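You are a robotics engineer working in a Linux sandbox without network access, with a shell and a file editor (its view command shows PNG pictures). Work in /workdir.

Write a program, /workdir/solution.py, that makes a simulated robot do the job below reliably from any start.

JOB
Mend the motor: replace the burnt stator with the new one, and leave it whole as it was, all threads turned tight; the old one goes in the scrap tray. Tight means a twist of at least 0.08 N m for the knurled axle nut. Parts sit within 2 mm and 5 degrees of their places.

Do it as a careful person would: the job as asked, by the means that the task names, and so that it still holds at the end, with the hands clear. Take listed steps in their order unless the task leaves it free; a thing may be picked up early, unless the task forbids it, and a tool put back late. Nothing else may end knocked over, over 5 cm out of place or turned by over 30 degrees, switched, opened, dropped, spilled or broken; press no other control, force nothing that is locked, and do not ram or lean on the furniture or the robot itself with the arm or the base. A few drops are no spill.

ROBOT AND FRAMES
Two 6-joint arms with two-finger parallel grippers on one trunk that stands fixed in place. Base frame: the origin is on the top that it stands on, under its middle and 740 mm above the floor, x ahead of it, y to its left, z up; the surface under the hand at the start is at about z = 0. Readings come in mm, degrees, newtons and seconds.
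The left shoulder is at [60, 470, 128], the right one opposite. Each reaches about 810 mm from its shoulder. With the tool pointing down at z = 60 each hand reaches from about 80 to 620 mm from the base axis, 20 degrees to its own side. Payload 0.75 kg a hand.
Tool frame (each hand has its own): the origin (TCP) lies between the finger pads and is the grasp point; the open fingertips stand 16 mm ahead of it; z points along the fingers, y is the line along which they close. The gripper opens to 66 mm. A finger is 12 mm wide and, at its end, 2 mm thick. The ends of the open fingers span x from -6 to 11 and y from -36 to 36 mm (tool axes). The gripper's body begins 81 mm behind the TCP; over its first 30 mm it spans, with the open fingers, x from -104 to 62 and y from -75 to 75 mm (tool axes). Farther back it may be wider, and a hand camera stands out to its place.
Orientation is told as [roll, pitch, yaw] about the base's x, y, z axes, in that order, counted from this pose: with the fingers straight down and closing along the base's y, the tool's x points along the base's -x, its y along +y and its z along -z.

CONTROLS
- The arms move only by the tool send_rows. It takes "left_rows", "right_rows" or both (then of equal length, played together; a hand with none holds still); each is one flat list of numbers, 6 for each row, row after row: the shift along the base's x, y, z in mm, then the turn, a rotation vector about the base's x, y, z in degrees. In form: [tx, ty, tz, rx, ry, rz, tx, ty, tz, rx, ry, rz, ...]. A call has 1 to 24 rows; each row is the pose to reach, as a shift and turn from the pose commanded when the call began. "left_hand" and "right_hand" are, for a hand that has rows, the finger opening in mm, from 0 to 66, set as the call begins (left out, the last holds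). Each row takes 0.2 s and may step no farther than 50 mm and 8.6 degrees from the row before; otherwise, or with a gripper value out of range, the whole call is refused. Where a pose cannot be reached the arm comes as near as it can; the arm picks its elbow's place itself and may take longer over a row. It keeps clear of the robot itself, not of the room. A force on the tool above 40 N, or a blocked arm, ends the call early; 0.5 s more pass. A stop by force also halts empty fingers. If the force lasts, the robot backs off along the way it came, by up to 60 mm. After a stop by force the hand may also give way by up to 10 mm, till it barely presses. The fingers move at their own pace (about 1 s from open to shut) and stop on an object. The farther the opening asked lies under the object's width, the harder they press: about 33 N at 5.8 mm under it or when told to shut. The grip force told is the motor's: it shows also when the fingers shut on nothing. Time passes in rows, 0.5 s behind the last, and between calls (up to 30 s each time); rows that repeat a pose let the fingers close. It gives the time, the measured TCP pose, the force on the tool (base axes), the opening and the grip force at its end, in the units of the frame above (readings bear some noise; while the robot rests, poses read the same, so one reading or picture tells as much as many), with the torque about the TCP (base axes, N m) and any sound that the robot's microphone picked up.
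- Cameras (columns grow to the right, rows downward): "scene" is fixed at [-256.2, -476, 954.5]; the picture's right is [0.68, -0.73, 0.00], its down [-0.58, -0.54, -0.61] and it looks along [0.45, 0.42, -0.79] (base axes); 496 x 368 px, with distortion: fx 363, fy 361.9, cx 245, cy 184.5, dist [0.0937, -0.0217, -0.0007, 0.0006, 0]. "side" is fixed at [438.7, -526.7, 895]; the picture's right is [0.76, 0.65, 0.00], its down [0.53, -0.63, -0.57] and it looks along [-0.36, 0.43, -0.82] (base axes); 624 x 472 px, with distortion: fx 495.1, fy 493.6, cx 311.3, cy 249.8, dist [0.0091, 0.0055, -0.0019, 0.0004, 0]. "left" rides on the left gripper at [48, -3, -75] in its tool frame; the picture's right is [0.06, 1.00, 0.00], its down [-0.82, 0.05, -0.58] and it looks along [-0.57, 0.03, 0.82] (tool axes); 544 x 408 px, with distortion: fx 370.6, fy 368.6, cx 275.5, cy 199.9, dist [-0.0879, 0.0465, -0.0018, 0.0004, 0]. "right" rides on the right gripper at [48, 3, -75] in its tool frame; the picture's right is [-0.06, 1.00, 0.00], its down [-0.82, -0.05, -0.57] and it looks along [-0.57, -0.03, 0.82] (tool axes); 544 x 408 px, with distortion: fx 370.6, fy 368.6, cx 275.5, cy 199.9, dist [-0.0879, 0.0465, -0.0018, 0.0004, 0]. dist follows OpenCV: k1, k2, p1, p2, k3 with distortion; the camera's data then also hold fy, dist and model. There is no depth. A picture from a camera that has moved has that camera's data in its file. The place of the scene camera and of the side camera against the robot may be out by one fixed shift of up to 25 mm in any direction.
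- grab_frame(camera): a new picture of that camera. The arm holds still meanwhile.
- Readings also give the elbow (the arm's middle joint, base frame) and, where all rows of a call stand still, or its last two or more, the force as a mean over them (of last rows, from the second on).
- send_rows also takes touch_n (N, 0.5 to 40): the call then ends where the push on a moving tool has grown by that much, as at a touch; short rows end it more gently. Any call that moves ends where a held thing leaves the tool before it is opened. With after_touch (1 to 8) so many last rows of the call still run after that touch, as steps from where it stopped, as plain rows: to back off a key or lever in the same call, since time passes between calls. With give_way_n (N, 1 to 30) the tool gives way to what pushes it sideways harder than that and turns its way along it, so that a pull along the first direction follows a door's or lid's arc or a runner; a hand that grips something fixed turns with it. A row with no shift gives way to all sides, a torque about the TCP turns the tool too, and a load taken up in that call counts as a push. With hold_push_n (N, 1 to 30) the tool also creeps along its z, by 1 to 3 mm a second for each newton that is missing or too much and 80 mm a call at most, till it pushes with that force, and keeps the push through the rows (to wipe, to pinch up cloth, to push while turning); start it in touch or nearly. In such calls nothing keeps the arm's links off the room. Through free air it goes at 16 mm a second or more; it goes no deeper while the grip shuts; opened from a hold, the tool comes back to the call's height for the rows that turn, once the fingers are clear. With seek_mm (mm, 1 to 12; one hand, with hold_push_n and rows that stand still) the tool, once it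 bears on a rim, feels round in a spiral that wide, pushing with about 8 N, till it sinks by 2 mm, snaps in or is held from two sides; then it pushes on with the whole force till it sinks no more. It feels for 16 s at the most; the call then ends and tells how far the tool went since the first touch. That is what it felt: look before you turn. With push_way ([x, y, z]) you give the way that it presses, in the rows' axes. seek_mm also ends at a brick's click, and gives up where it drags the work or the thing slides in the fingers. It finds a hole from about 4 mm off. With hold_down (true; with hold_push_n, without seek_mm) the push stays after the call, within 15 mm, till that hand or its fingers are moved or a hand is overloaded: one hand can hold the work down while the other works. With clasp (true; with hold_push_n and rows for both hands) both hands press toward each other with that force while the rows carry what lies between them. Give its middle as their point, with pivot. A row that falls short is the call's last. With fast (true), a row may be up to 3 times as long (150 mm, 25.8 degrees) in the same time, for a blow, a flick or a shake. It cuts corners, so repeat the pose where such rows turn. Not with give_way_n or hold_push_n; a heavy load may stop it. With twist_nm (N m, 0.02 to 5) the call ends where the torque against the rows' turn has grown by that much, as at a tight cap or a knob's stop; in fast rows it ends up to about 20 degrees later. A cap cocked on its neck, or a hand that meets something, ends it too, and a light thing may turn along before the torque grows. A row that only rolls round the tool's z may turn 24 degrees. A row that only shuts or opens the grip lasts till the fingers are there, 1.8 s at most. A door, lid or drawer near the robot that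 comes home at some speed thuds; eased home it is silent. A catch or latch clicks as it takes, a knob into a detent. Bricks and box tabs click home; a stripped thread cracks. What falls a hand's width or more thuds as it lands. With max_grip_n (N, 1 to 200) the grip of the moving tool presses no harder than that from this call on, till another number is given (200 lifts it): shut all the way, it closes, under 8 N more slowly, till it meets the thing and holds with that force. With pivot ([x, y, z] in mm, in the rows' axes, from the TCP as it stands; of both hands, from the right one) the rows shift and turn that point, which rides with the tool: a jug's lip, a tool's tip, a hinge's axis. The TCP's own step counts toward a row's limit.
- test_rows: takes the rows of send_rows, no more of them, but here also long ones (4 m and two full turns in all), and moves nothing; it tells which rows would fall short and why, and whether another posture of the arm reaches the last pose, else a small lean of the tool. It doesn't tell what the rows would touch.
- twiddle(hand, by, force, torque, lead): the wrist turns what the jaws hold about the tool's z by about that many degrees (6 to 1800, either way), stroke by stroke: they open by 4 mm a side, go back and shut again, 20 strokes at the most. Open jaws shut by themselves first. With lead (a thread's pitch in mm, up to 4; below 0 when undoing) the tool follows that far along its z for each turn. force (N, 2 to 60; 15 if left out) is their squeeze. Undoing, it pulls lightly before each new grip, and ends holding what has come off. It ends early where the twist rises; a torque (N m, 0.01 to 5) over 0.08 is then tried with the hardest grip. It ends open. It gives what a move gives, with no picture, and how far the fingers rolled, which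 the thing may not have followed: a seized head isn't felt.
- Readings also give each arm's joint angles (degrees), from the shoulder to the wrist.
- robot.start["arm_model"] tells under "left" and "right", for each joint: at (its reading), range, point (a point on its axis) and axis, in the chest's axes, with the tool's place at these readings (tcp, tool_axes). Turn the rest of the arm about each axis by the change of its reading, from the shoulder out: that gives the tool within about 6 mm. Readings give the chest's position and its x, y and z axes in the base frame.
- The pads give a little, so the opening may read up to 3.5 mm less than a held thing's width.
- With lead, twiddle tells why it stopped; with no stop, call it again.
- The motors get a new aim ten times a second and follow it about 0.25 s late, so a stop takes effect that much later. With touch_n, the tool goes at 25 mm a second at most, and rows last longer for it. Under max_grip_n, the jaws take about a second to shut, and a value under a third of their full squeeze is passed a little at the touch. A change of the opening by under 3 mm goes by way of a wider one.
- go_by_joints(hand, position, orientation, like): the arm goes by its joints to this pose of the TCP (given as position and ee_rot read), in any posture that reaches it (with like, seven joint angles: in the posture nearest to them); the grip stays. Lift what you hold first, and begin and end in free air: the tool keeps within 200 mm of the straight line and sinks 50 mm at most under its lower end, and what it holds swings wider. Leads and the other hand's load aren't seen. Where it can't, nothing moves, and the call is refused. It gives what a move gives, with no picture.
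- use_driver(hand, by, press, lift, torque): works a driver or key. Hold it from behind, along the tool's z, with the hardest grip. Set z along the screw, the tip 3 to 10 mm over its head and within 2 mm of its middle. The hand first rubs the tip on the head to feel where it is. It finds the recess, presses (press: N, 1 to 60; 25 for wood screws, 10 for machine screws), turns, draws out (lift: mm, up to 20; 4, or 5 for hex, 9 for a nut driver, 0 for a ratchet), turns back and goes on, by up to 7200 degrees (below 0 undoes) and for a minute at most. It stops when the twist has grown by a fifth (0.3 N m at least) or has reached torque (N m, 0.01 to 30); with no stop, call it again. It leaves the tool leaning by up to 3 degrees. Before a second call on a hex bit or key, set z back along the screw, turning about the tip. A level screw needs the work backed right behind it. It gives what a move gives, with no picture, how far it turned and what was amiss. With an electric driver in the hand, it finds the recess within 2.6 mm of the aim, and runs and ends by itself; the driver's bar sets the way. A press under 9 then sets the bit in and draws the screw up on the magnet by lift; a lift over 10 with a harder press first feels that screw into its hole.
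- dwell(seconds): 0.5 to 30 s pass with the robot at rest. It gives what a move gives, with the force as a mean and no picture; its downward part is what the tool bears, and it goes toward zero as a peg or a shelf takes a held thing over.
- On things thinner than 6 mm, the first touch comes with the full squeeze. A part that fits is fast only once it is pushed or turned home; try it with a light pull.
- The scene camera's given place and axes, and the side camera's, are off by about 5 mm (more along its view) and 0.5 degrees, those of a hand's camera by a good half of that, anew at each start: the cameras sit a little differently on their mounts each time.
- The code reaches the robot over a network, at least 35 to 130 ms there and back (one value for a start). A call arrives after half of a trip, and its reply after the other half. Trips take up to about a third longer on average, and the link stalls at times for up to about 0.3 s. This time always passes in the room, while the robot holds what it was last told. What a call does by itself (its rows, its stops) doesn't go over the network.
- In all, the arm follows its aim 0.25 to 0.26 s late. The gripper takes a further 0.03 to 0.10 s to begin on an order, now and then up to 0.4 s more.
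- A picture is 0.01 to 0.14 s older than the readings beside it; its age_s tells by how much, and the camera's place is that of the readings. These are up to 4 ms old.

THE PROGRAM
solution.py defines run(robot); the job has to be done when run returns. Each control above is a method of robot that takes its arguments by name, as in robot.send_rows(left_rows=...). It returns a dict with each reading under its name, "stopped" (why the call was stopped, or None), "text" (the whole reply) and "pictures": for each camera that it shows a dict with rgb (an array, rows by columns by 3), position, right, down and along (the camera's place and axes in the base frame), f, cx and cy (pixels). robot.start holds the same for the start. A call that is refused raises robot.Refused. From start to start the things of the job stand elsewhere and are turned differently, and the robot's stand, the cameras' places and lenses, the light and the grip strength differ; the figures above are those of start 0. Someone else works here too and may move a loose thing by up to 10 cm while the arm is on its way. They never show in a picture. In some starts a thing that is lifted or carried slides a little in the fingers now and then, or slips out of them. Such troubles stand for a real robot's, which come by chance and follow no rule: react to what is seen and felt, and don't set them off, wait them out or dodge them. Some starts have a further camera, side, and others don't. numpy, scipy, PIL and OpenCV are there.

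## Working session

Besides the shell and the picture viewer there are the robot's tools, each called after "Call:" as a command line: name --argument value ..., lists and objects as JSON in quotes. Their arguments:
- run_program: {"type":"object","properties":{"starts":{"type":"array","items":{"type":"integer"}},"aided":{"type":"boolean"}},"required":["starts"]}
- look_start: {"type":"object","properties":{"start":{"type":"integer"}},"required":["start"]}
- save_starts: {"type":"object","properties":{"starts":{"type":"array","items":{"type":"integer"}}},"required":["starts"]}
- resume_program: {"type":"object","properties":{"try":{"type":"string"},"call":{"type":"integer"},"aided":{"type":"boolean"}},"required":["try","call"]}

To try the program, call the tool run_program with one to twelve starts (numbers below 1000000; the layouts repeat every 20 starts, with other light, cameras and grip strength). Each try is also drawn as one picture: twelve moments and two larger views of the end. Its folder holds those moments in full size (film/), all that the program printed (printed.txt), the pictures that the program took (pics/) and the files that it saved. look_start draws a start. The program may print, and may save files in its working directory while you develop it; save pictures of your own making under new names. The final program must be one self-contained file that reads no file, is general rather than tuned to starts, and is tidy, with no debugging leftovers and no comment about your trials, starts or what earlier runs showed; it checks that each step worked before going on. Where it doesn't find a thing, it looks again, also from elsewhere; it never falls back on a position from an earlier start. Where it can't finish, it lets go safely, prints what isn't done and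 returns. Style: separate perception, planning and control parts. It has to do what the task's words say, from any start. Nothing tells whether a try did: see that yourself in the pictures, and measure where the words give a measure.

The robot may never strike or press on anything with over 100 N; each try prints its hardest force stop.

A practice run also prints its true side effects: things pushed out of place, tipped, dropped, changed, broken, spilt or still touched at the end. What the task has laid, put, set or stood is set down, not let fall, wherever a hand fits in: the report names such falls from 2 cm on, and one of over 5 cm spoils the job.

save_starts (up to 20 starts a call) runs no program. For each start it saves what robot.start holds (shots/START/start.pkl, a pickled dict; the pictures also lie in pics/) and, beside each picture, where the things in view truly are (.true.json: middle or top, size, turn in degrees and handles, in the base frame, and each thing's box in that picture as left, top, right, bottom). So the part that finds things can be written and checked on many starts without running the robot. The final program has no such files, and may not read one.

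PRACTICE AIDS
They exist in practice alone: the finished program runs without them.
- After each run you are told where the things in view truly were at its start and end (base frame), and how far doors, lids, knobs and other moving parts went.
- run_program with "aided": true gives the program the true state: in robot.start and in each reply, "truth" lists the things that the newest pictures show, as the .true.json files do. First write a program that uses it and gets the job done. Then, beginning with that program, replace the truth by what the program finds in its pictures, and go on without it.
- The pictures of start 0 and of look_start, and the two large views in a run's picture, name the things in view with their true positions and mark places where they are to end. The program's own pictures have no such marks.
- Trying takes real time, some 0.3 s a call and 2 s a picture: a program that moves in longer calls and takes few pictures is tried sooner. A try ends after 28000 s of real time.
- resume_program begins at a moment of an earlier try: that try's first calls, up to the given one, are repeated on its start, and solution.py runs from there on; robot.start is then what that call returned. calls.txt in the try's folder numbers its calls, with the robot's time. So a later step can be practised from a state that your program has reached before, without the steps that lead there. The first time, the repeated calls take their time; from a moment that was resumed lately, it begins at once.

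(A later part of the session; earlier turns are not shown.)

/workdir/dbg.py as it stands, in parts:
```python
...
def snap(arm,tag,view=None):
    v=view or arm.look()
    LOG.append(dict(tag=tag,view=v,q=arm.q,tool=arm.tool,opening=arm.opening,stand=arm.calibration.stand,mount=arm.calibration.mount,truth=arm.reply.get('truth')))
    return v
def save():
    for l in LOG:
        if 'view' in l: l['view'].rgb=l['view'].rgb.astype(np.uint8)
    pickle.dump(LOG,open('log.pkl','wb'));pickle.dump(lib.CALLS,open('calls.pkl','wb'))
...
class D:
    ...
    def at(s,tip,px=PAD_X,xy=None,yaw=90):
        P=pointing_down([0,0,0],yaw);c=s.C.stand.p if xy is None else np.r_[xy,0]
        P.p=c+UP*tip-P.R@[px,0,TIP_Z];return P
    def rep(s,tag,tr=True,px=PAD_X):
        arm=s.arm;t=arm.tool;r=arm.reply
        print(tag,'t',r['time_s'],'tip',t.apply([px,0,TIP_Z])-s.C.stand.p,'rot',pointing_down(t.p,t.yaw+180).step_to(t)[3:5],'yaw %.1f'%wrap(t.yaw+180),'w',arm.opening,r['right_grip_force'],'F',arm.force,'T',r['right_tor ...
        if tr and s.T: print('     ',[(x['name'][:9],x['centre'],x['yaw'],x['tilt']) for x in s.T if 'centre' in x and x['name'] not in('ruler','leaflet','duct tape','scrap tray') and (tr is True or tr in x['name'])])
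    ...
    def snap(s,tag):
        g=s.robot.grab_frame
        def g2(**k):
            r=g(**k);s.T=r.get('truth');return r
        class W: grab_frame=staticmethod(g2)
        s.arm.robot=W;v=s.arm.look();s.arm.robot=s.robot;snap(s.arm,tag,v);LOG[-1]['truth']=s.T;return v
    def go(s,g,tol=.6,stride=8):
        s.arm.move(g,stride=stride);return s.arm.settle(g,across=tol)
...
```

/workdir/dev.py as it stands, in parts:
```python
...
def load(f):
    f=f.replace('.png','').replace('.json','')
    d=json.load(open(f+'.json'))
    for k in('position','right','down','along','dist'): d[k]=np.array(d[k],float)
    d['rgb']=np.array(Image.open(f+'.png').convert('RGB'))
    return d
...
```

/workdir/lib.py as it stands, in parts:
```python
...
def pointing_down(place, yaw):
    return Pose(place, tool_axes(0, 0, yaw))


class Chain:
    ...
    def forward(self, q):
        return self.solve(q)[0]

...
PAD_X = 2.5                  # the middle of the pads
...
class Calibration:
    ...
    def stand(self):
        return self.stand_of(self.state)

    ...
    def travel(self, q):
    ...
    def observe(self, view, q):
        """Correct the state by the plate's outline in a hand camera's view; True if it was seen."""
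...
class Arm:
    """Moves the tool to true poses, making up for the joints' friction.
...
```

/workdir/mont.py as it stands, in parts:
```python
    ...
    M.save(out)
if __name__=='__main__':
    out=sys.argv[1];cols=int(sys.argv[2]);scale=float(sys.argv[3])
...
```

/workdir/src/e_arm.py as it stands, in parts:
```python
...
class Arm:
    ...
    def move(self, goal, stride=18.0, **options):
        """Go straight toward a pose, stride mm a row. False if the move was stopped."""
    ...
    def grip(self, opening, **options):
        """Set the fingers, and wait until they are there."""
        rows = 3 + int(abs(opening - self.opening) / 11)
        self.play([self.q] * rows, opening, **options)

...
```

```bash
cd /workdir; python3 - <<'E'
import re
L=open('runs/008_start11/printed.txt').read().split('\n')
for i,l in enumerate(L):
    if l.startswith('tw'):
        print(L[i-1],re.sub(r' +',' ',l[3:230]),L[i+1].split("a',")[1])
E
python3 - <<'E'
import pickle,numpy as np,sys
sys.path.insert(0,'/workdir')
np.set_printoptions(linewidth=200,suppress=True,precision=2)
C=pickle.load(open('/workdir/runs/008_start11/calls.pkl','rb'))
for c in C[::4]: print(c[0],c[1]-c[2],c[2].round(0))
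E
```

```text
settle 3 t 36.5 tip [ -0.31 -0.39 113.72] rot [-0.32 0.45] yaw 179.5 w 17.1 18.1 F [ -1.6 -10.7 -4.6] T [0.33, -0.1, -0.06] trail [ 0.18 -0.05 0.27 -0.5 -0.21 -0.48]   [108.0, -20.0, 124.0], 7.0, 0)]
settle 2 t 45.0 tip [ 0.43 -0.5 114.93] rot [-0.19 0.63] yaw 179.4 w 16.6 19.7 F [ 0.9 -1. -4.6] T [-0.13, 0.08, -0.03] trail [ 0.41 -0.94 0.16 -0.31 -0.24 -0.51]   [108.0, -20.0, 124.0], -172.0, 0)]
settle 2 t 53.2 tip [ 0.61 -0.43 115.51] rot [-0.07 0.43] yaw 179.2 w 17.0 19.3 F [-0.5 -2.7 0.5] T [0.24, -0.15, -0.03] trail [-0.03 -0.36 0.51 -0.21 -0.18 -0.71]   [108.0, -20.0, 125.0], 8.0, 0)]
settle 5 t 63.5 tip [ 2.31 -0.65 114.94] rot [0.14 0.89] yaw 179.5 w 16.7 18.6 F [ 0.8 -1.4 -0.3] T [-0.23, 0.14, -0.06] trail [ 0.61 0. 0.2 -0.49 -0.05 -0.14]   [108.0, -20.0, 125.0], -170.0, 0)]
settle 4 t 73.4 tip [ 2.25 -0.57 116.48] rot [0.07 0.8 ] yaw 179.7 w 16.7 17.7 F [ -0.2 -10.3 -3.2] T [-0.01, -0.05, 0.0] trail [ 0.51 0.02 0.21 -0.45 -0.06 -0.21]   [108.0, -20.0, 125.0], 12.0, 0)]
settle 1 t 82.0 tip [ 2.48 -0.65 116.95] rot [0.11 0.71] yaw -180.0 w 16.6 19.4 F [ 0.6 -9.8 -2.6] T [0.25, -0.13, -0.05] trail [ 0.23 0.09 0.19 -0.13 -0.11 -0.13]   [108.0, -20.0, 126.0], -169.0, 0)]
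settle 3 t 91.8 tip [ 2.79 -0.51 117.46] rot [-0.2 0.01] yaw 179.6 w 16.8 19.2 F [ 1.7 -3.7 -2.9] T [-0.2, -0.1, -0.01] trail [ 0.39 -0.05 0.26 -0.1 -0.06 -0.26]   [108.0, -20.0, 126.0], 10.0, 0)]
settle 4 t 101.9 tip [ 1.86 -0.53 117.64] rot [0.03 0.17] yaw 179.6 w 16.6 19.0 F [ 0.8 4.3 -0.4] T [-0.24, 0.1, 0.02] trail [ 0.17 0.11 -0. -0.35 0.05 -0.58]   [108.0, -20.0, 127.0], -170.0, 0)]
settle 6 t 113.5 tip [ 3.17 -0.65 117.9 ] rot [-0. 0.38] yaw 179.7 w 16.6 19.7 F [ 1.5 -3.1 -0.7] T [0.02, -0.12, -0.01] trail [ 0.65 -0.01 0.14 -0.09 -0.05 -0.1 ]   [108.0, -20.0, 127.0], 10.0, 0)]
settle 4 t 124.1 tip [ 2.88 -0.59 117.7 ] rot [-0.01 0.08] yaw 179.4 w 16.8 18.7 F [1.9 4.2 0.2] T [-0.32, -0.01, 0.0] trail [ 0.32 0.04 0.06 -0.1 -0.15 -0.6 ]   [108.0, -20.0, 127.0], -170.0, 0)]
settle 1 t 131.4 tip [ 3.6 -0.67 118.14] rot [ 0.02 -0.01] yaw 179.5 w 16.5 19.0 F [ 3.4 -1.6 0. ] T [-0.24, -0.07, 0.01] trail [ 0.33 0.08 0.07 0. -0.2 -0.27]   [108.0, -20.0, 128.0], 11.0, 0)]
settle 1 t 138.8 tip [ 3.83 -0.66 118.48] rot [ 0.02 -0.11] yaw 179.5 w 16.4 19.5 F [ 2.7 -2.1 0.5] T [-0.28, -0.13, -0.01] trail [ 0.36 0.09 0.11 0.1 -0.22 -0.56]   [108.0, -20.0, 128.0], -170.0, 0)]
settle 1 t 146.4 tip [ 3.09 -0.87 119.26] rot [-0.07 0.09] yaw 179.5 w 16.9 18.4 F [ 1.4 -6.1 0.3] T [-0.15, -0.09, -0.01] trail [ 0.33 0.1 0.26 -0.09 -0.44 -0.14]   [108.0, -20.0, 129.0], 10.0, 0)]
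settle 1 t 154.0 tip [ 2.89 -0.8 119.49] rot [0.01 0.19] yaw 179.7 w 16.7 18.8 F [ 0.5 -9.6 0.2] T [0.28, -0.18, -0.02] trail [ 0.37 0.15 0.23 -0.2 -0.2 0.02]   [108.0, -20.0, 130.0], -169.0, 0)]
settle 3 t 163.8 tip [ 3.65 -0.97 119.79] rot [0. 0.19] yaw 179.4 w 16.6 19.2 F [ 1.1 -7.3 0.8] T [0.32, -0.12, 0.02] trail [ 0.53 0.03 0.06 -0.19 -0.18 -0.32]   [108.0, -20.0, 129.0], 10.0, 0)]
settle 4 t 174.0 tip [ 3.31 -1.01 120.83] rot [0.03 0.32] yaw 180.0 w 16.4 18.6 F [ 0.2 -2. 0.3] T [-0.2, -0.09, -0.03] trail [ 0.43 0.07 0.07 -0.21 -0.29 -0.01]   [108.0, -20.0, 129.0], -168.0, 0)]
settle 2 t 182.2 tip [ 4.22 -0.97 121.58] rot [0. 0.12] yaw 179.3 w 16.9 19.1 F [ 3.6 -1.1 -0.6] T [-0.17, 0.05, 0.0] trail [ 0.73 0.06 0.07 -0. -0.09 -0.17]   [108.0, -20.0, 129.0], 12.0, 0)]
settle 1 t 189.6 tip [ 3.48 -0.79 123.47] rot [0.06 0.13] yaw 179.3 w 16.5 18.8 F [ -0.6 -10. -0.1] T [0.26, -0.07, 0.03] trail [ 0.4 0.14 0.32 -0. -0.42 -0.69]   [106.0, -20.0, 130.0], -168.0, 0)]
settle 5 t 200.2 tip [ 2.63 -0.94 123.15] rot [0.06 0.18] yaw 179.1 w 16.7 18.9 F [2.1 0.1 0.7] T [-0.23, -0.08, 0.01] trail [ 0.63 0.06 0.19 -0.18 -0.47 -0.18]   [108.0, -20.0, 130.0], 8.0, 0)]
settle 1 t 207.4 tip [ 2.43 -0.92 122.82] rot [0.11 0.29] yaw 179.1 w 16.5 18.9 F [ 1.5 -2.5 0.6] T [-0.22, -0.12, 0.01] trail [ 0.34 0.07 0.09 -0.29 0. -0.28]   [108.0, -20.0, 129.0], -169.0, 0)]
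settle 2 t 215.6 tip [ 2.35 -0.55 123.42] rot [0.32 0.2 ] yaw 179.5 w 16.9 18.3 F [ 1.5 -5. 0.9] T [-0.13, 0.02, 0.01] trail [ 0.44 0.12 0.05 -0.2 -0.34 0.02]   [108.0, -20.0, 130.0], 12.0, 1)]
settle 4 t 225.3 tip [ 2.5 -1.07 123. ] rot [0.39 0.21] yaw 179.7 w 16.6 19.2 F [0.6 2.4 0.8] T [-0.18, -0.03, 0.02] trail [ 0.45 0.17 -0. -0.31 0.24 -0.13]   [108.0, -20.0, 129.0], -168.0, 1)]
3.4 [ 0.43  0.19 -0.44 -0.42 -0.13 -0.19] [ 48. -18.  95.   0. 103. -22.]
10.7 [-0.1   0.22 -0.12 -0.15 -0.57 -0.16] [ 72.   1. 101.   1.  78. -48.]
18.9 [ 0.24  0.59 -1.28 -0.23  0.04 -0.15] [84. 19. 77.  1. 83. -6.]
22.0 [ 0.3  -1.51 -0.8  -0.22  0.26  0.18] [84. 20. 77.  1. 83. -5.]
25.7 [ 0.04  0.32 -0.13 -0.1  -0.38  0.1 ] [84. 20. 81.  1. 78. -6.]
28.8 [ 0.15 -0.75 -0.53 -0.18  0.07  0.32] [84. 20. 82.  1. 78. -6.]
32.7 [-0.42 -0.79 -0.35  0.31  0.2  -0.29] [84. 20. 82.  1. 78. 84.]
45.0 [ 0.3  -1.88 -0.4  -0.08 -0.4  -0.69] [ 83.  20.  82.   2.  78. -96.]
56.7 [-0.02 -1.23  0.05  0.23 -0.32  0.3 ] [84. 20. 82.  1. 78. 84.]
59.7 [-0.22 -0.89 -0.4   0.61 -0.02 -0.36] [84. 20. 82.  2. 78. 84.]
68.7 [-0.35 -0.95 -0.33  0.67 -0.08 -0.68] [84. 20. 82.  1. 78. 84.]
82.0 [ 0.29 -0.85 -0.23  0.07 -0.36 -0.31] [ 83.  20.  82.   2.  78. -97.]
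91.8 [ 0.43 -0.98 -0.17  0.1  -0.27 -0.26] [ 84.  20.  81.   1.  79. -96.]
98.0 [-0.21 -0.87 -0.25  0.04 -0.57 -0.09] [84. 20. 81.  1. 79. 84.]
107.3 [-0.46 -0.51 -0.24  0.31 -0.5  -0.55] [84. 20. 81.  2. 78. 84.]
113.5 [ 0.47 -0.89 -0.19  0.21 -0.15 -0.33] [ 83.  20.  81.   2.  79. -96.]
120.1 [ 0.03 -0.83 -0.41  0.29  0.06 -0.18] [84. 20. 81.  1. 78. 84.]
134.8 [-0.04 -0.75 -0.34  0.2  -0.2   0.37] [84. 20. 81.  1. 79. 84.]
149.9 [-0.04 -0.82 -0.15  0.29 -0.2   0.03] [84. 20. 81.  1. 79. 84.]
159.9 [-0.39 -0.85 -0.32  0.29  0.18 -0.24] [84. 20. 81.  1. 79. 84.]
169.3 [-0.33 -0.88 -0.29  0.29 -0.04 -0.6 ] [84. 20. 81.  1. 79. 85.]
178.2 [ 0.07 -0.82 -0.32  0.31 -0.31 -0.11] [84. 19. 81.  1. 79. 85.]
193.1 [-0.07 -0.71 -0.42  0.29 -0.13  0.52] [84. 19. 81.  1. 79. 84.]
196.2 [-0.06 -0.86 -0.37  0.43 -0.24 -0.37] [84. 19. 81.  1. 79. 85.]
210.9 [-0.02 -0.76 -0.34  0.32 -0.27  0.25] [84. 19. 81.  1. 79. 85.]
219.8 [-0.16 -0.82  0.29  0.29 -0.25  0.07] [84. 19. 81.  1. 79. 85.]
228.8 [ 0.04 -0.68 -0.4   0.26 -0.16  0.23] [84. 19. 81.  1. 79. 84.]
232.7 [-0.07 -0.22 -0.76 -0.14 -0.03  0.14] [84. 20. 80.  1. 81. -5.]
239.1 [ 0.13 -2.04 -0.84 -0.23 -0.01  0.19] [84. 20. 72.  1. 88. -6.]
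```

View /workdir/runs/008_start11/film.png

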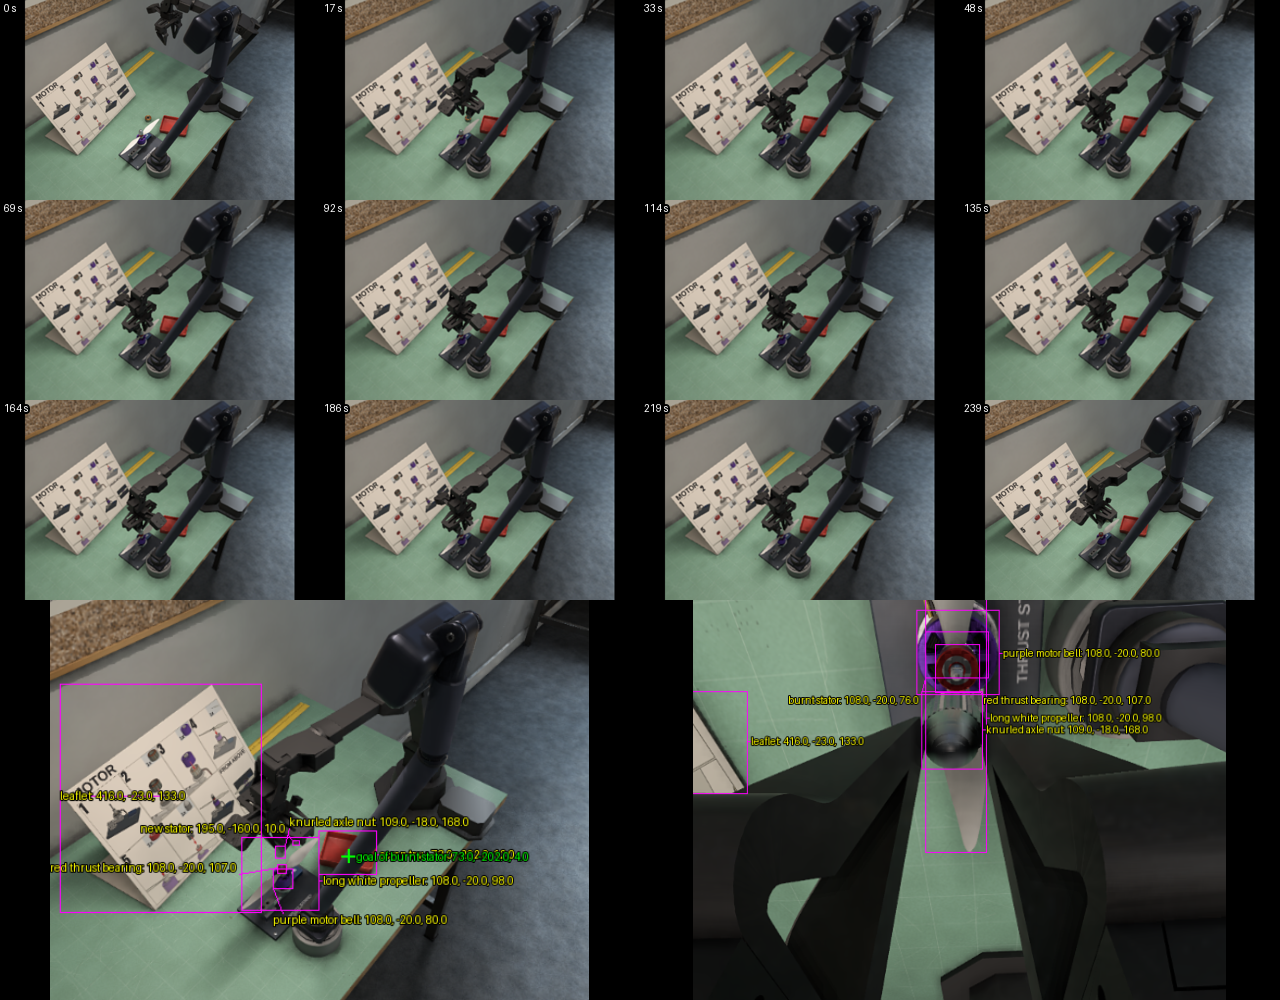

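```bash
cd /workdir; tail -4 runs/008_start11/calls.txt; cat >> dbg.py <<'E'
def keep(arm,name):
    r=arm.robot;arm.robot=None;rep=arm.reply;arm.reply=None
    pickle.dump(arm,open(name+'.pkl','wb'));arm.robot=r;arm.reply=rep
    print('KEPT',name,rep['time_s'])
def load(robot,path):
    arm=pickle.load(open('/workdir/runs/'+path+'.pkl','rb'));arm.robot=robot
    arm.take(robot.dwell(seconds=0.5));return arm
E
python3 - <<'E'
import sys; sys.path.insert(0,'/workdir')
from dbg import *
class R: start=pickle.load(open('shots/11/start.pkl','rb'))
arm=Arm(R,'right');L=pickle.load(open('runs/008_start11/log.pkl','rb'));Cs=pickle.load(open('runs/008_start11/calls.pkl','rb'))
C=arm.calibration;C.mount=L[0]['mount'];C.state[8:11]=108,-20,90
for l in L[:6]+L[-2:]:
    v=l['view'];v.rgb=v.rgb.astype(np.float32);C.travel(l['q']);print(C.observe(v,l['q']),C.state)
arm.aim=Cs[-1][1];arm.command=arm.chain.forward(arm.aim)
keep(arm,'runs/008_start11/end')
E
cat > solution.py <<'E'
import sys,time; sys.path.insert(0,'/workdir')
from dbg import *
def run(robot):
    arm=load(robot,'008_start11/end');C=arm.calibration;d=D(robot,arm)
    def inspect(tag):
        for p,yaw in(([0,-45,175],90),([0,-10,160],90)):
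            arm.move(pointing_down(C.stand.p+p,yaw));d.snap(tag)
    def park(tag,xy,tip,opening,yaw=90):
        arm.move(d.at(170,xy=xy,yaw=yaw));arm.move(d.at(tip+25,xy=xy,yaw=yaw));d.snap(tag+' above');d.rep(tag+' above',tag)
        d.go(d.at(tip+4,xy=xy,yaw=yaw),1.5);d.rep(tag+' near',False)
        arm.move(d.at(tip-1.5,xy=xy,yaw=yaw),stride=2);d.snap(tag+' down');d.rep(tag+' down',tag)
        arm.grip(opening);arm.move(d.at(tip+40,xy=xy,yaw=yaw),stride=8);d.snap(tag+' left');d.rep(tag+' left',tag)
        arm.move(d.at(170,xy=xy,yaw=yaw))
    def take(tag,tip,opening):
        arm.grip(opening)
        d.go(d.at(140),1);d.snap(tag+' over')
        d.go(d.at(tip));d.snap(tag+' at');d.rep(tag+' at',tag)
        arm.grip(0,max_grip_n=25);d.snap(tag+' grip');d.rep(tag+' grip',tag)
        for dz in(12,25,45):
            arm.move(d.at(tip+dz),stride=3);d.snap(tag+' lift');d.rep(tag+' lift',tag)
        arm.move(d.at(170))
    park('knurl',(30,-120),126.5-116.8,30)
    inspect('no nut');keep(arm,'k1')
    take('red',104.5,30);park('red',(190,-100),1.5,30)
    inspect('no bearing');keep(arm,'k2')
    take('long',94.5,36);park('long',(250,-230),1.5,36)
    inspect('no prop');keep(arm,'k3')
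    take('purple',76,52);park('purple',(180,-240),9,52)
    inspect('no bell');keep(arm,'k4')
    take('burnt',72,45);park('burnt',(73,-202),10,45)
    inspect('no stator');keep(arm,'k5')
    robot.grab_frame(camera='scene')
    save()
E
```

```text
144 236.3 s grab_frame
145 239.1 s send_rows
146 239.1 s grab_frame
147 239.2 s grab_frame
234 [  0.04  -0.01  -0.07  -1.26   0.84  -0.24  -0.    -0.02 108.66 -22.96  89.46  -0.     0.     0.04  -0.01  -0.01   0.  ]
162 [ -0.01   0.23  -0.54  -1.36   0.73  -0.88   0.25  -0.02 108.5  -20.04  90.08  -0.11  -0.12  -0.26   0.04  -0.03   0.01]
242 [ -0.02   0.15  -0.6   -1.28   0.69  -0.62   0.28   0.07 108.37 -19.51  89.87   0.25  -0.54  -0.15   0.11   0.03  -0.09]
161 [  0.     0.66  -0.57  -1.25   0.66  -0.39  -0.33   0.22 108.52 -20.21  89.64   0.11  -0.43   0.04   0.08   0.11  -0.05]
91 [ -0.     0.73  -0.59  -1.23   0.67  -0.38  -0.36   0.21 108.51 -19.97  89.62   0.1   -0.53   0.12   0.05   0.11  -0.04]
88 [  0.02   0.73  -0.67  -1.26   0.68  -0.28  -0.39   0.3  108.78 -20.08  89.54  -0.19  -0.35   0.33   0.05   0.14  -0.02]
77 [  0.02   0.74  -0.73  -1.28   0.67  -0.29  -0.38   0.34 108.8  -20.    89.56  -0.06  -0.38   0.17   0.04   0.11  -0.03]
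82 [  0.02   0.69  -0.73  -1.31   0.66  -0.27  -0.36   0.38 108.89 -20.13  89.57  -0.    -0.31   0.04   0.03   0.07  -0.08]
KEPT runs/008_start11/end 0.0
```

Call:
resume_program --try "008_start11" --call 147 --aided true

```text
start 11: the program ran to its end; ended at 414 s after 164 calls; force stops 0; side effects: none; picture: runs/009_start11/film.png
truly, at the start (base frame, mm): new stator middle [195.0, -160.0, 10.0], turned -29.0 degrees; purple motor bell middle [108.0, -20.0, 80.0], turned -90.0 degrees; long white propeller middle [108.0, -20.0, 98.0], turned -90.0 degrees; red thrust bearing middle [108.0, -20.0, 107.0], turned -90.0 degrees; knurled axle nut middle [108.0, -20.0, 124.0], turned -90.0 degrees; scrap tray top [73.0, -202.0, 4.0], turned 26.0 degrees; duct tape middle [483.0, 410.0, 24.0], turned -60.0 degrees; ruler middle [513.0, -430.0, 2.0], turned -84.0 degrees; scrap tray middle [73.0, -202.0, 12.0], turned 26.0 degrees
truly, at the end (base frame, mm): new stator middle [195.0, -160.0, 10.0], turned -29.0 degrees; purple motor bell middle [179.0, -240.0, 13.0], turned -88.0 degrees; long white propeller middle [249.0, -229.0, 5.0], turned -87.0 degrees; red thrust bearing middle [188.0, -100.0, 4.0], turned -90.0 degrees; knurled axle nut middle [29.0, -122.0, 12.0], turned -168.0 degrees; burnt stator middle [72.0, -205.0, 14.0], turned -90.0 degrees; scrap tray top [73.0, -201.0, 4.0], turned 26.0 degrees; scrap tray middle [73.0, -201.0, 12.0], turned 26.0 degrees; duct tape middle [483.0, 410.0, 24.0], turned -60.0 degrees; leaflet middle [416.0, -23.0, 133.0], turned -82.0 degrees
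 [-0.02  0.4  -0.57  0.03 -0.02 -0.2 ]  
purple down t 365.1 tip [  69.74 -219.43    8.75] rot [ 0.1  -0.14] yaw 89.9 w 36.6 23.0 F [-2.3 -2.  16.1] T [-0.39, 0.12, 0.04] trail [-0.31  1.4   0.42  0.28 -0.29 -0.7 ]  
      [('purple mo', [178.0, -241.0, 13.0], -89.0, 0)]
purple left t 369.8 tip [  72.45 -218.41   48.53] rot [ 0.56 -0.25] yaw 89.5 w 51.8 0.1 F [ 1.7  1.  -7.5] T [0.26, -0.04, -0.01] trail [ 0.06 -1.03 -0.76 -0.23  0.9   0.02]  
      [('purple mo', [179.0, -240.0, 13.0], -88.0, 0)]
KEPT k4 375.9
burnt at t 386.9 tip [-0.29  0.74 72.79] rot [ 0.04 -0.15] yaw 90.1 w 44.9 0.0 F [-0.8 -9.9 -2.5] T [0.27, 0.02, 0.01] trail [-0.17  0.4  -0.31  0.04  0.07  0.02]  
      [('burnt sta', [108.0, -20.0, 76.0], -90.0, 0)]
burnt grip t 389.6 tip [-0.11  1.04 73.01] rot [ 0.05 -0.15] yaw 90.1 w 30.1 22.1 F [ 0.  -2.4  0.5] T [-0.17, 0.02, -0.02] trail [-0.13  0.36 -0.18  0.04 -0.02  0.04]  
      [('burnt sta', [108.0, -20.0, 76.0], -90.0, 0)]
burnt lift t 391.1 tip [-0.29  0.59 82.26] rot [-0.19  0.06] yaw 90.1 w 30.1 22.0 F [ 0.3  0.7 -7.7] T [0.32, -0.12, 0.0] trail [-0.2  -1.43 -0.31  0.2   0.15 -0.29]  
      [('burnt sta', [108.0, -20.0, 85.0], -90.0, 0)]
burnt lift t 392.8 tip [ 3.11  2.02 99.48] rot [ 0.15 -0.21] yaw 89.7 w 30.1 21.8 F [-0.3 -0.5 -7.2] T [0.26, 0.05, -0.01] trail [ 0.12 -1.33  0.29 -0.07 -0.28  0.26]  
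      [('burnt sta', [111.0, -19.0, 102.0], -90.0, 0)]
burnt lift t 394.6 tip [  1.21   1.92 120.29] rot [ 0.4  -0.03] yaw 90.0 w 30.1 22.4 F [ 0.1  1.6 -7.6] T [0.27, -0.1, 0.03] trail [ 0.27 -1.09  0.12  0.2  -0.01 -0.17]  
      [('burnt sta', [109.0, -19.0, 123.0], -90.0, 0)]
burnt above t 400.9 tip [ -38.54 -182.87   38.52] rot [ 0.22 -0.42] yaw 90.6 w 30.1 21.8 F [0.3 1.4 4.3] T [-0.2, 0.0, 0.01] trail [-0.52  1.87  0.26  0.17 -0.62 -0.27]  
      [('burnt sta', [70.0, -205.0, 39.0], -90.0, 0)]
burnt near t 402.3 tip [ -36.05 -182.97   13.58] rot [-0.05 -0.03] yaw 90.2 w 30.1 22.5 F [0.6 0.6 5.7] T [-0.24, -0.01, 0.0] trail [-0.07  1.19  0.28  0.27 -0.09 -0.11]  
burnt down t 403.5 tip [ -36.51 -182.33   11.14] rot [ 0.36 -0.04] yaw 89.7 w 30.2 22.2 F [ 2.5 -1.5 17.3] T [-0.36, 0.03, 0.01] trail [ 0.13  1.81  0.36  0.38 -0.37 -0.12]  
      [('burnt sta', [72.0, -205.0, 13.0], -90.0, 0)]
burnt left t 408.0 tip [ -38.59 -180.41   47.35] rot [-0.22  0.15] yaw 89.9 w 45.1 0.1 F [ 0.2  0.6 -7.4] T [0.26, -0.08, 0.03] trail [-0.32 -1.41 -0.56  0.06  0.45 -0.74]  
      [('burnt sta', [72.0, -205.0, 14.0], -90.0, 0)]
KEPT k5 413.5
```

```bash
cd /workdir; cat > pr.py <<'E'
import re,sys
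L=open(sys.argv[1]+'/printed.txt').read().split('\n')
out=[]
for l in L:
    l=re.sub(r' +',' ',l)
    l=re.sub(r'T \[[^\]]*\] ','',l)
    if len(sys.argv)<3: l=re.sub(r'trail \[[^\]]*\] ','',l)
    if l.startswith(' [(') or l.startswith(' []'): out[-1]+=l
    else: out.append(l)
print('\n'.join(out))
E
python3 pr.py runs/009_start11 | grep -v near | head -42; cat > sv.py <<'E'
import sys,pickle,cv2,numpy as np,re
sys.path.insert(0,'/workdir')
import lib
def sheet(ims,cols,out):
    h=max(i.shape[0] for i in ims);w=max(i.shape[1] for i in ims)
    S=np.zeros((h*((len(ims)-1)//cols+1),w*cols,3),np.uint8)
    for k,i in enumerate(ims): S[k//cols*h:k//cols*h+i.shape[0],k%cols*w:k%cols*w+i.shape[1]]=i
    cv2.imwrite(out,S[...,::-1])
def label(im,t):
    im=np.ascontiguousarray(im);cv2.putText(im,t,(4,14),0,.5,(255,255,0),1);return im
if __name__=='__main__':
    run,pat,cols,sc=sys.argv[1:5];sc=float(sc)
    crop=[int(x) for x in sys.argv[5].split(',')] if len(sys.argv)>5 else None
    L=pickle.load(open('runs/'+run+'/log.pkl','rb'));ims=[]
    for k,l in enumerate(L):
        if re.search(pat,'%d:%s'%(k,l['tag'])):
            im=l['view'].rgb.astype(np.uint8)
            if crop: im=im[crop[1]:crop[3],crop[0]:crop[2]]
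            ims.append(label(cv2.resize(im,None,fx=sc,fy=sc,interpolation=cv2.INTER_CUBIC if sc>1 else cv2.INTER_AREA),'%d %s'%(k,l['tag'])))
    sheet(ims,int(cols),'v/a.png')
E
python3 sv.py 009_start11 ':no ' 4 1.6 150,0,390,260
```

```text
knurl above t 244.9 tip [-79.1 -96.94 44.52] rot [ 1.34 -0.03] yaw 90.2 w 16.7 18.8 F [1.6 0.8 5.1]  [('knurled a', [29.0, -117.0, 47.0], -168.0, 2)]
knurl down t 249.1 tip [ -78.83 -102.05 9.18] rot [-0.31 -0.14] yaw 89.9 w 16.7 19.3 F [-0.1 0.4 9.3]  [('knurled a', [29.0, -122.0, 12.0], -168.0, 0)]
knurl left t 252.9 tip [-80.22 -98.64 50.68] rot [0.6 0.16] yaw 90.1 w 29.7 0.1 F [-0.3 0.4 -7.4]  [('knurled a', [29.0, -122.0, 12.0], -168.0, 0)]
KEPT k1 258.0
red at t 265.7 tip [ 0.2 0.72 105.43] rot [ 0.14 -0.1 ] yaw 90.0 w 29.7 0.0 F [-0.3 -7.6 -0.1]  [('red thrus', [108.0, -20.0, 107.0], -90.0, 0)]
red grip t 267.8 tip [ 0.23 0.76 104.98] rot [ 0.06 -0.38] yaw 90.1 w 16.9 22.3 F [ 0. -7.5 1.2]  [('red thrus', [108.0, -20.0, 107.0], -90.0, 0)]
red lift t 269.4 tip [ 0.22 0.86 115.54] rot [0.17 0.2 ] yaw 90.5 w 16.9 22.6 F [ 0.2 5.1 -5.4]  [('red thrus', [108.0, -20.0, 118.0], -90.0, 0)]
red lift t 271.0 tip [ 0.35 -1.57 127.18] rot [-0.13 -0.07] yaw 90.0 w 16.9 22.3 F [ 1. 0.4 -7.4]  [('red thrus', [109.0, -22.0, 129.0], -90.0, 0)]
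red lift t 273.3 tip [ -1.66 0.66 151.19] rot [0.05 0.1 ] yaw 89.9 w 16.9 22.9 F [ 0.1 0.6 -6.6]  [('red thrus', [107.0, -20.0, 153.0], -90.0, 0)]
red above t 278.7 tip [ 79.1 -83.58 29.14] rot [ 0.32 -0.19] yaw 90.0 w 16.9 22.2 F [1.8 0.8 4.1]  [('red thrus', [188.0, -104.0, 30.0], -90.0, 0)]
red down t 286.1 tip [ 80.22 -79.71 2.76] rot [-0.03 0.15] yaw 90.1 w 16.9 23.0 F [-0.6 3.4 15.8]  [('red thrus', [188.0, -100.0, 4.0], -90.0, 0)]
red left t 290.1 tip [ 81.94 -78.12 35.03] rot [-0.45 -0.3 ] yaw 89.9 w 29.7 0.0 F [ 0.1 1.9 -7.1]  [('red thrus', [188.0, -100.0, 4.0], -90.0, 0)]
KEPT k2 295.3
long at t 307.2 tip [-0.24 0.42 94.2 ] rot [-0.14 0.17] yaw 90.0 w 35.8 0.0 F [-0.3 -1.6 -1.4]  [('long whit', [108.0, -20.0, 98.0], -87.0, 0)]
long grip t 309.9 tip [ 0.03 -1.03 94.54] rot [-0.54 0.08] yaw 90.1 w 14.7 21.8 F [-0.9 -1.1 0. ]  [('long whit', [108.0, -20.0, 98.0], -88.0, 0)]
long lift t 311.6 tip [ -0.28 -0.61 103.49] rot [-0.51 0.06] yaw 89.6 w 14.7 22.2 F [ 0.6 -1.1 -7.4]  [('long whit', [108.0, -19.0, 107.0], -88.0, 0)]
long lift t 313.4 tip [ -0.06 0.62 122.37] rot [-0. -0.37] yaw 90.2 w 14.7 22.2 F [-0.8 4.4 -4.1]  [('long whit', [108.0, -18.0, 126.0], -88.0, 1)]
long lift t 315.3 tip [ 0.83 0.78 140.79] rot [ 0.16 -0.21] yaw 90.1 w 14.7 21.9 F [ 0.7 0.3 -6.2]  [('long whit', [109.0, -18.0, 145.0], -88.0, 1)]
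long above t 322.6 tip [ 138.14 -209. 27.34] rot [ 0.04 -0.4 ] yaw 90.2 w 14.7 21.5 F [1.5 1.1 5.1]  [('long whit', [246.0, -227.0, 29.0], -87.0, 1)]
long down t 325.8 tip [ 140.78 -210.28 3.03] rot [-0.08 -0.05] yaw 90.3 w 14.7 21.8 F [ 0.1 -0.6 15.8]  [('long whit', [249.0, -229.0, 5.0], -87.0, 0)]
long left t 330.3 tip [ 142.58 -209.51 41.22] rot [ 0.1 -0.22] yaw 90.1 w 36.2 0.0 F [ 1.6 -0.4 -8.2]  [('long whit', [249.0, -229.0, 5.0], -87.0, 0)]
KEPT k3 336.9
purple at t 346.7 tip [-1.08 0.64 75.3 ] rot [0.02 0.13] yaw 90.0 w 52.2 0.1 F [0.7 6.9 3.2]  [('purple mo', [108.0, -20.0, 80.0], -90.0, 0)]
purple grip t 349.4 tip [-0.76 0.91 74.63] rot [0.12 0.23] yaw 90.0 w 36.4 22.7 F [0.5 3.5 2.3]  [('purple mo', [107.0, -20.0, 80.0], -88.0, 1)]
purple lift t 351.1 tip [-0.14 1.21 83.98] rot [-0.02 -0.13] yaw 90.0 w 36.4 22.6 F [ 1.2 0.6 -6.8]  [('purple mo', [108.0, -20.0, 89.0], -88.0, 1)]
purple lift t 352.9 tip [ -0.46 0.45 102. ] rot [0. 0.08] yaw 90.4 w 36.4 21.8 F [-0.9 1. -6.7]  [('purple mo', [108.0, -20.0, 107.0], -88.0, 1)]
purple lift t 355.1 tip [ 0.8 0.38 123.1 ] rot [ 0.03 -0.3 ] yaw 90.0 w 36.4 22.4 F [-0.7 0.7 -6.9]  [('purple mo', [109.0, -21.0, 128.0], -88.0, 0)]
purple above t 361.9 tip [ 69.39 -222.28 36.7 ] rot [-0.02 -0.14] yaw 90.7 w 36.4 22.6 F [1.6 0.4 5.8]  [('purple mo', [178.0, -243.0, 40.0], -88.0, 1)]
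purple down t 365.1 tip [ 69.74 -219.43 8.75] rot [ 0.1 -0.14] yaw 89.9 w 36.6 23.0 F [-2.3 -2. 16.1]  [('purple mo', [178.0, -241.0, 13.0], -89.0, 0)]
purple left t 369.8 tip [ 72.45 -218.41 48.53] rot [ 0.56 -0.25] yaw 89.5 w 51.8 0.1 F [ 1.7 1. -7.5]  [('purple mo', [179.0, -240.0, 13.0], -88.0, 0)]
KEPT k4 375.9
burnt at t 386.9 tip [-0.29 0.74 72.79] rot [ 0.04 -0.15] yaw 90.1 w 44.9 0.0 F [-0.8 -9.9 -2.5]  [('burnt sta', [108.0, -20.0, 76.0], -90.0, 0)]
burnt grip t 389.6 tip [-0.11 1.04 73.01] rot [ 0.05 -0.15] yaw 90.1 w 30.1 22.1 F [ 0. -2.4 0.5]  [('burnt sta', [108.0, -20.0, 76.0], -90.0, 0)]
burnt lift t 391.1 tip [-0.29 0.59 82.26] rot [-0.19 0.06] yaw 90.1 w 30.1 22.0 F [ 0.3 0.7 -7.7]  [('burnt sta', [108.0, -20.0, 85.0], -90.0, 0)]
burnt lift t 392.8 tip [ 3.11 2.02 99.48] rot [ 0.15 -0.21] yaw 89.7 w 30.1 21.8 F [-0.3 -0.5 -7.2]  [('burnt sta', [111.0, -19.0, 102.0], -90.0, 0)]
burnt lift t 394.6 tip [ 1.21 1.92 120.29] rot [ 0.4 -0.03] yaw 90.0 w 30.1 22.4 F [ 0.1 1.6 -7.6]  [('burnt sta', [109.0, -19.0, 123.0], -90.0, 0)]
burnt above t 400.9 tip [ -38.54 -182.87 38.52] rot [ 0.22 -0.42] yaw 90.6 w 30.1 21.8 F [0.3 1.4 4.3]  [('burnt sta', [70.0, -205.0, 39.0], -90.0, 0)]
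burnt down t 403.5 tip [ -36.51 -182.33 11.14] rot [ 0.36 -0.04] yaw 89.7 w 30.2 22.2 F [ 2.5 -1.5 17.3]  [('burnt sta', [72.0, -205.0, 13.0], -90.0, 0)]
burnt left t 408.0 tip [ -38.59 -180.41 47.35] rot [-0.22 0.15] yaw 89.9 w 45.1 0.1 F [ 0.2 0.6 -7.4]  [('burnt sta', [72.0, -205.0, 14.0], -90.0, 0)]
KEPT k5 413.5
```

View /workdir/v/a.png

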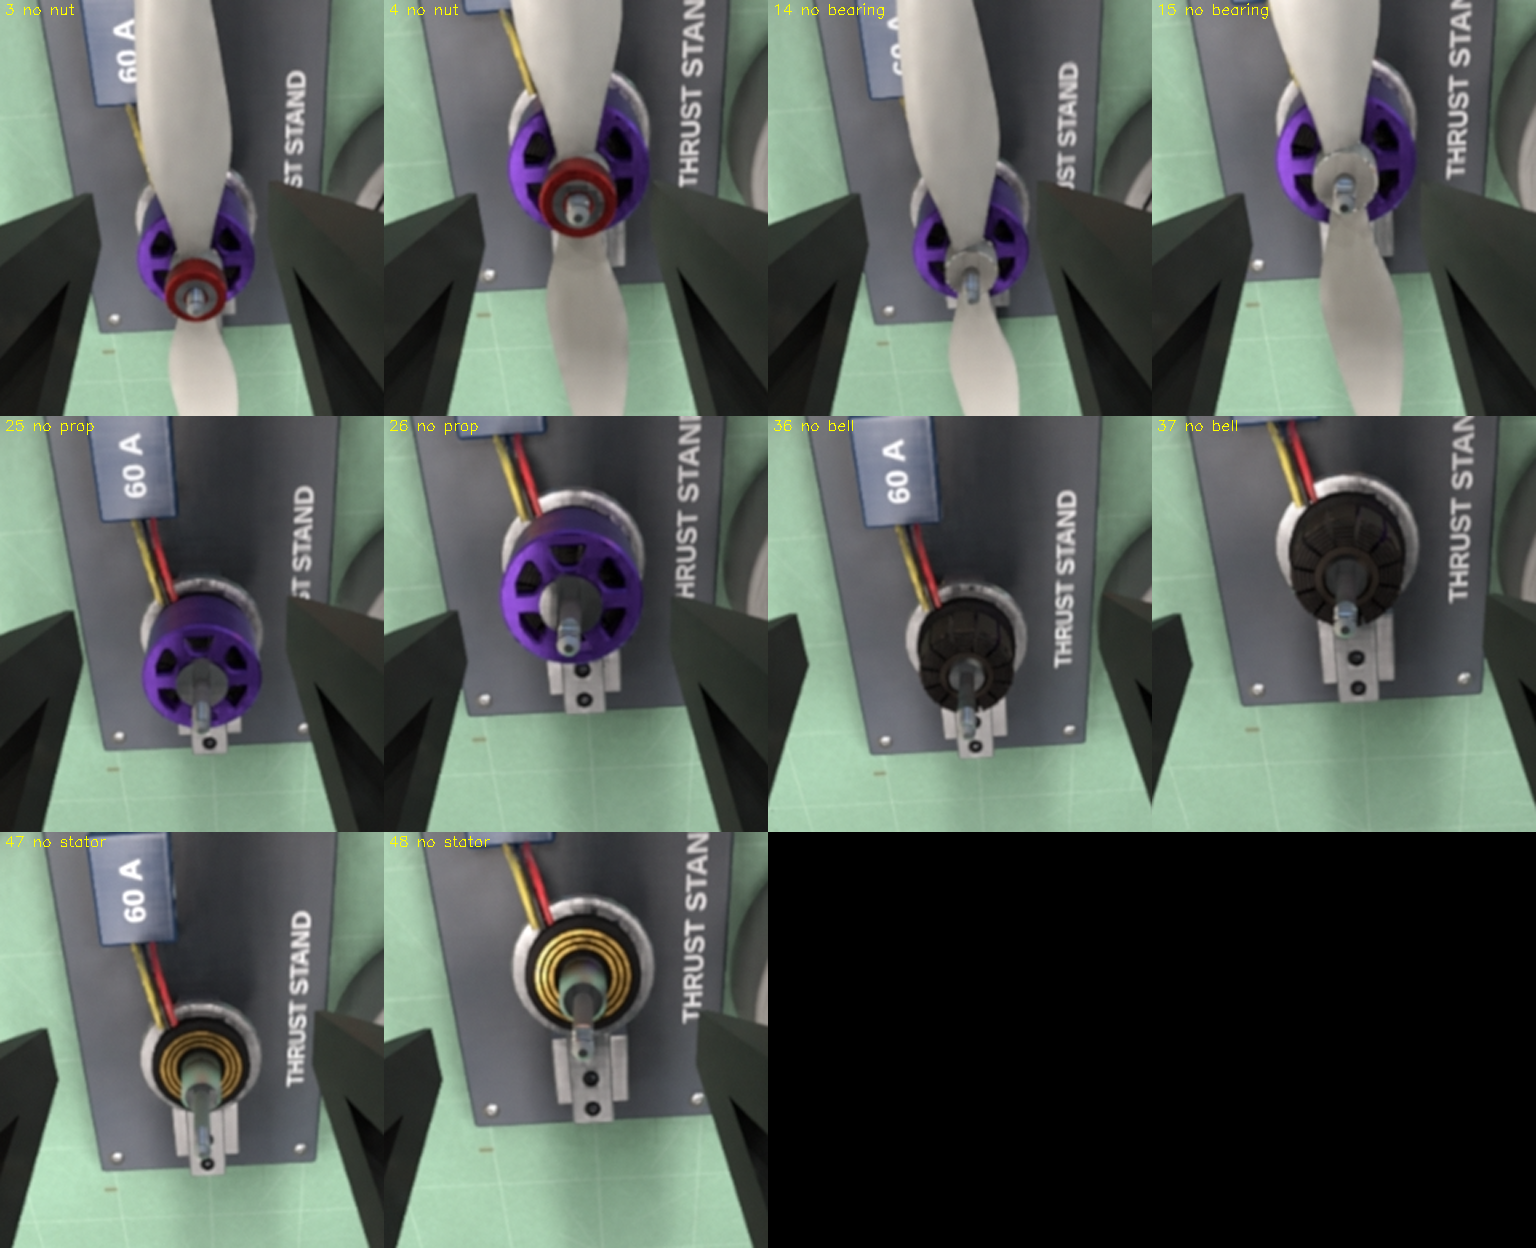

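```bash
cd /workdir; python3 sv.py 009_start11 'above|down|left' 5 1.15 140,0,410,260
```

```text
(no output)
```

View /workdir/v/a.png

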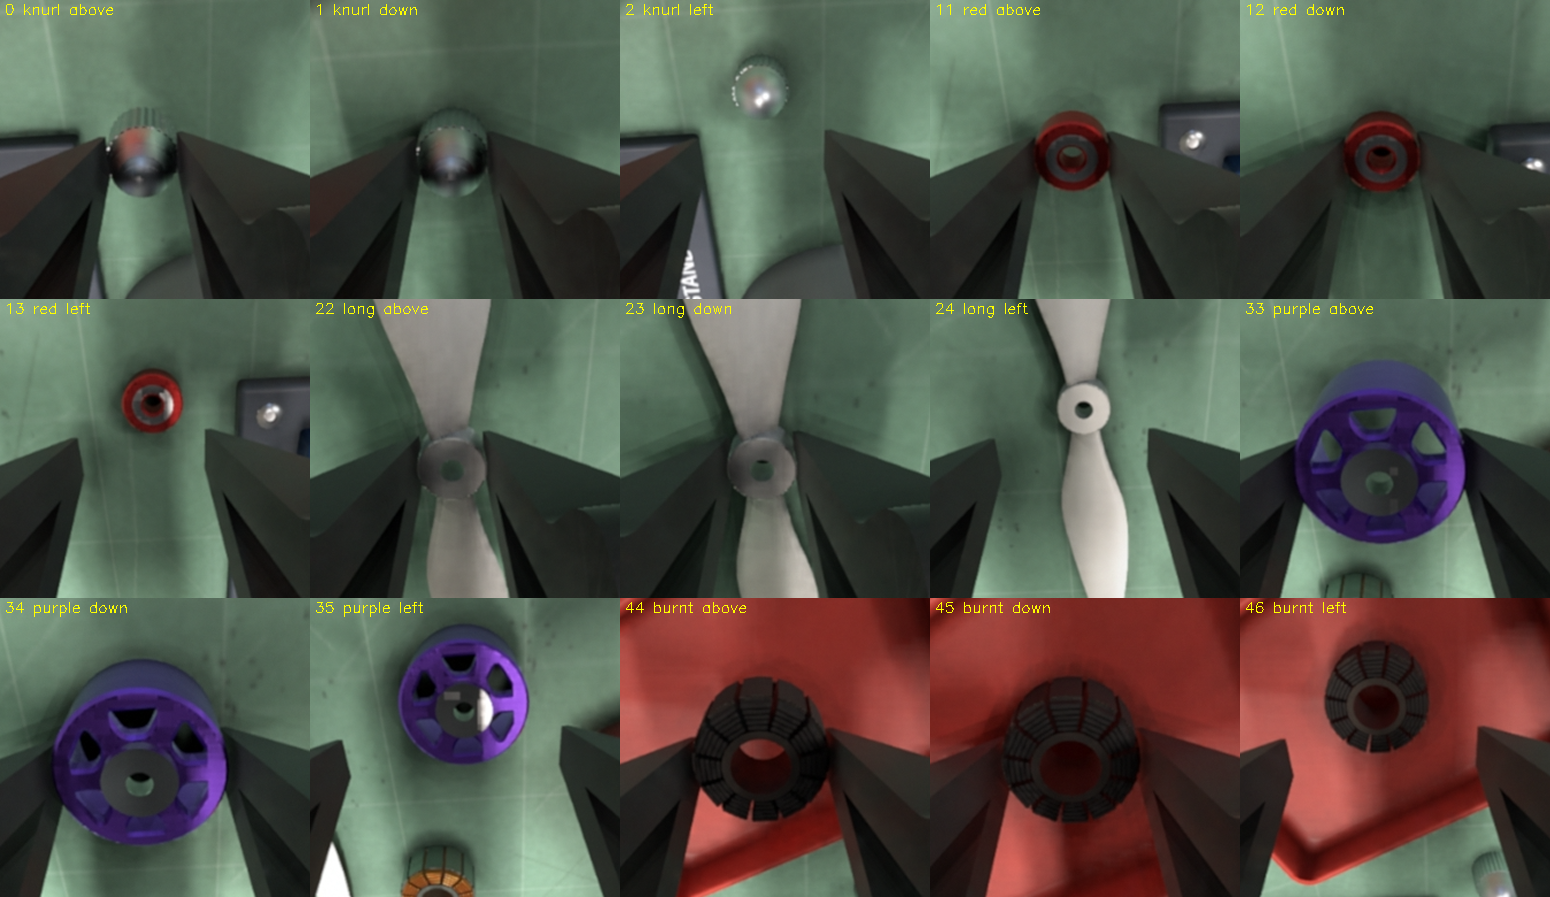

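```bash
cd /workdir; tail -3 runs/009_start11/calls.txt; cat > solution.py <<'E'
import sys,time; sys.path.insert(0,'/workdir')
from dbg import *
def run(robot):
    arm=load(robot,'009_start11/k5');C=arm.calibration;d=D(robot,arm)
    for p,yaw in(([0,-90,110],90),([0,-70,140],90)):
        arm.move(pointing_down(C.stand.p+p,yaw));d.snap('axle')
    def fetch(tag,xy,tip,opening,yaw=90,px=PAD_X):
        arm.grip(opening)
        arm.move(d.at(170,xy=xy,yaw=yaw));arm.move(d.at(tip+60,xy=xy,yaw=yaw));d.snap(tag+' high')
        d.go(d.at(tip+28,px,xy=xy,yaw=yaw),1.5);d.snap(tag+' above')
        d.go(d.at(tip,px,xy=xy,yaw=yaw),.5);d.snap(tag+' at');d.rep(tag+' at',tag)
        arm.grip(0,max_grip_n=25);d.snap(tag+' grip');d.rep(tag+' grip',tag)
        arm.move(d.at(tip+30,px,xy=xy,yaw=yaw),stride=8)
        arm.move(d.at(170,xy=xy,yaw=yaw));d.snap(tag+' held')
    def fit(tag,tip0,tip1,opening,px=PAD_X):
        arm.move(d.at(170));d.snap(tag+' over');d.go(d.at(tip0,px),.5);d.snap(tag+' aim');d.rep(tag+' aim',tag)
        z=tip0
        while z>tip1:
            z=max(z-7,tip1);arm.move(d.at(z,px),stride=2);d.snap(tag+' in');d.rep(tag+' in %.0f'%z,tag)
        if opening:
            arm.grip(opening);arm.move(d.at(170),stride=8);d.snap(tag+' done');d.rep(tag+' done',tag)
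    fetch('new',(195,-160),7,45);fit('new',132,70,45);keep(arm,'k1')
    fetch('purple',(179,-240),9,52);fit('purple',115,73,52);keep(arm,'k2')
    fetch('long',(249,-229),2,34,93);fit('long',126,92,34);keep(arm,'k3')
    fetch('red',(188,-100),2,32);fit('red',126,102,32);keep(arm,'k4')
    fetch('knurl',(29,-122),3,32,px=.5);keep(arm,'k5');fit('knurl',128,118,0,px=.5);keep(arm,'k6')
    robot.grab_frame(camera='scene')
    save()
E
```

```text
309 413.5 s send_rows
310 413.6 s grab_frame
311 413.7 s grab_frame
```

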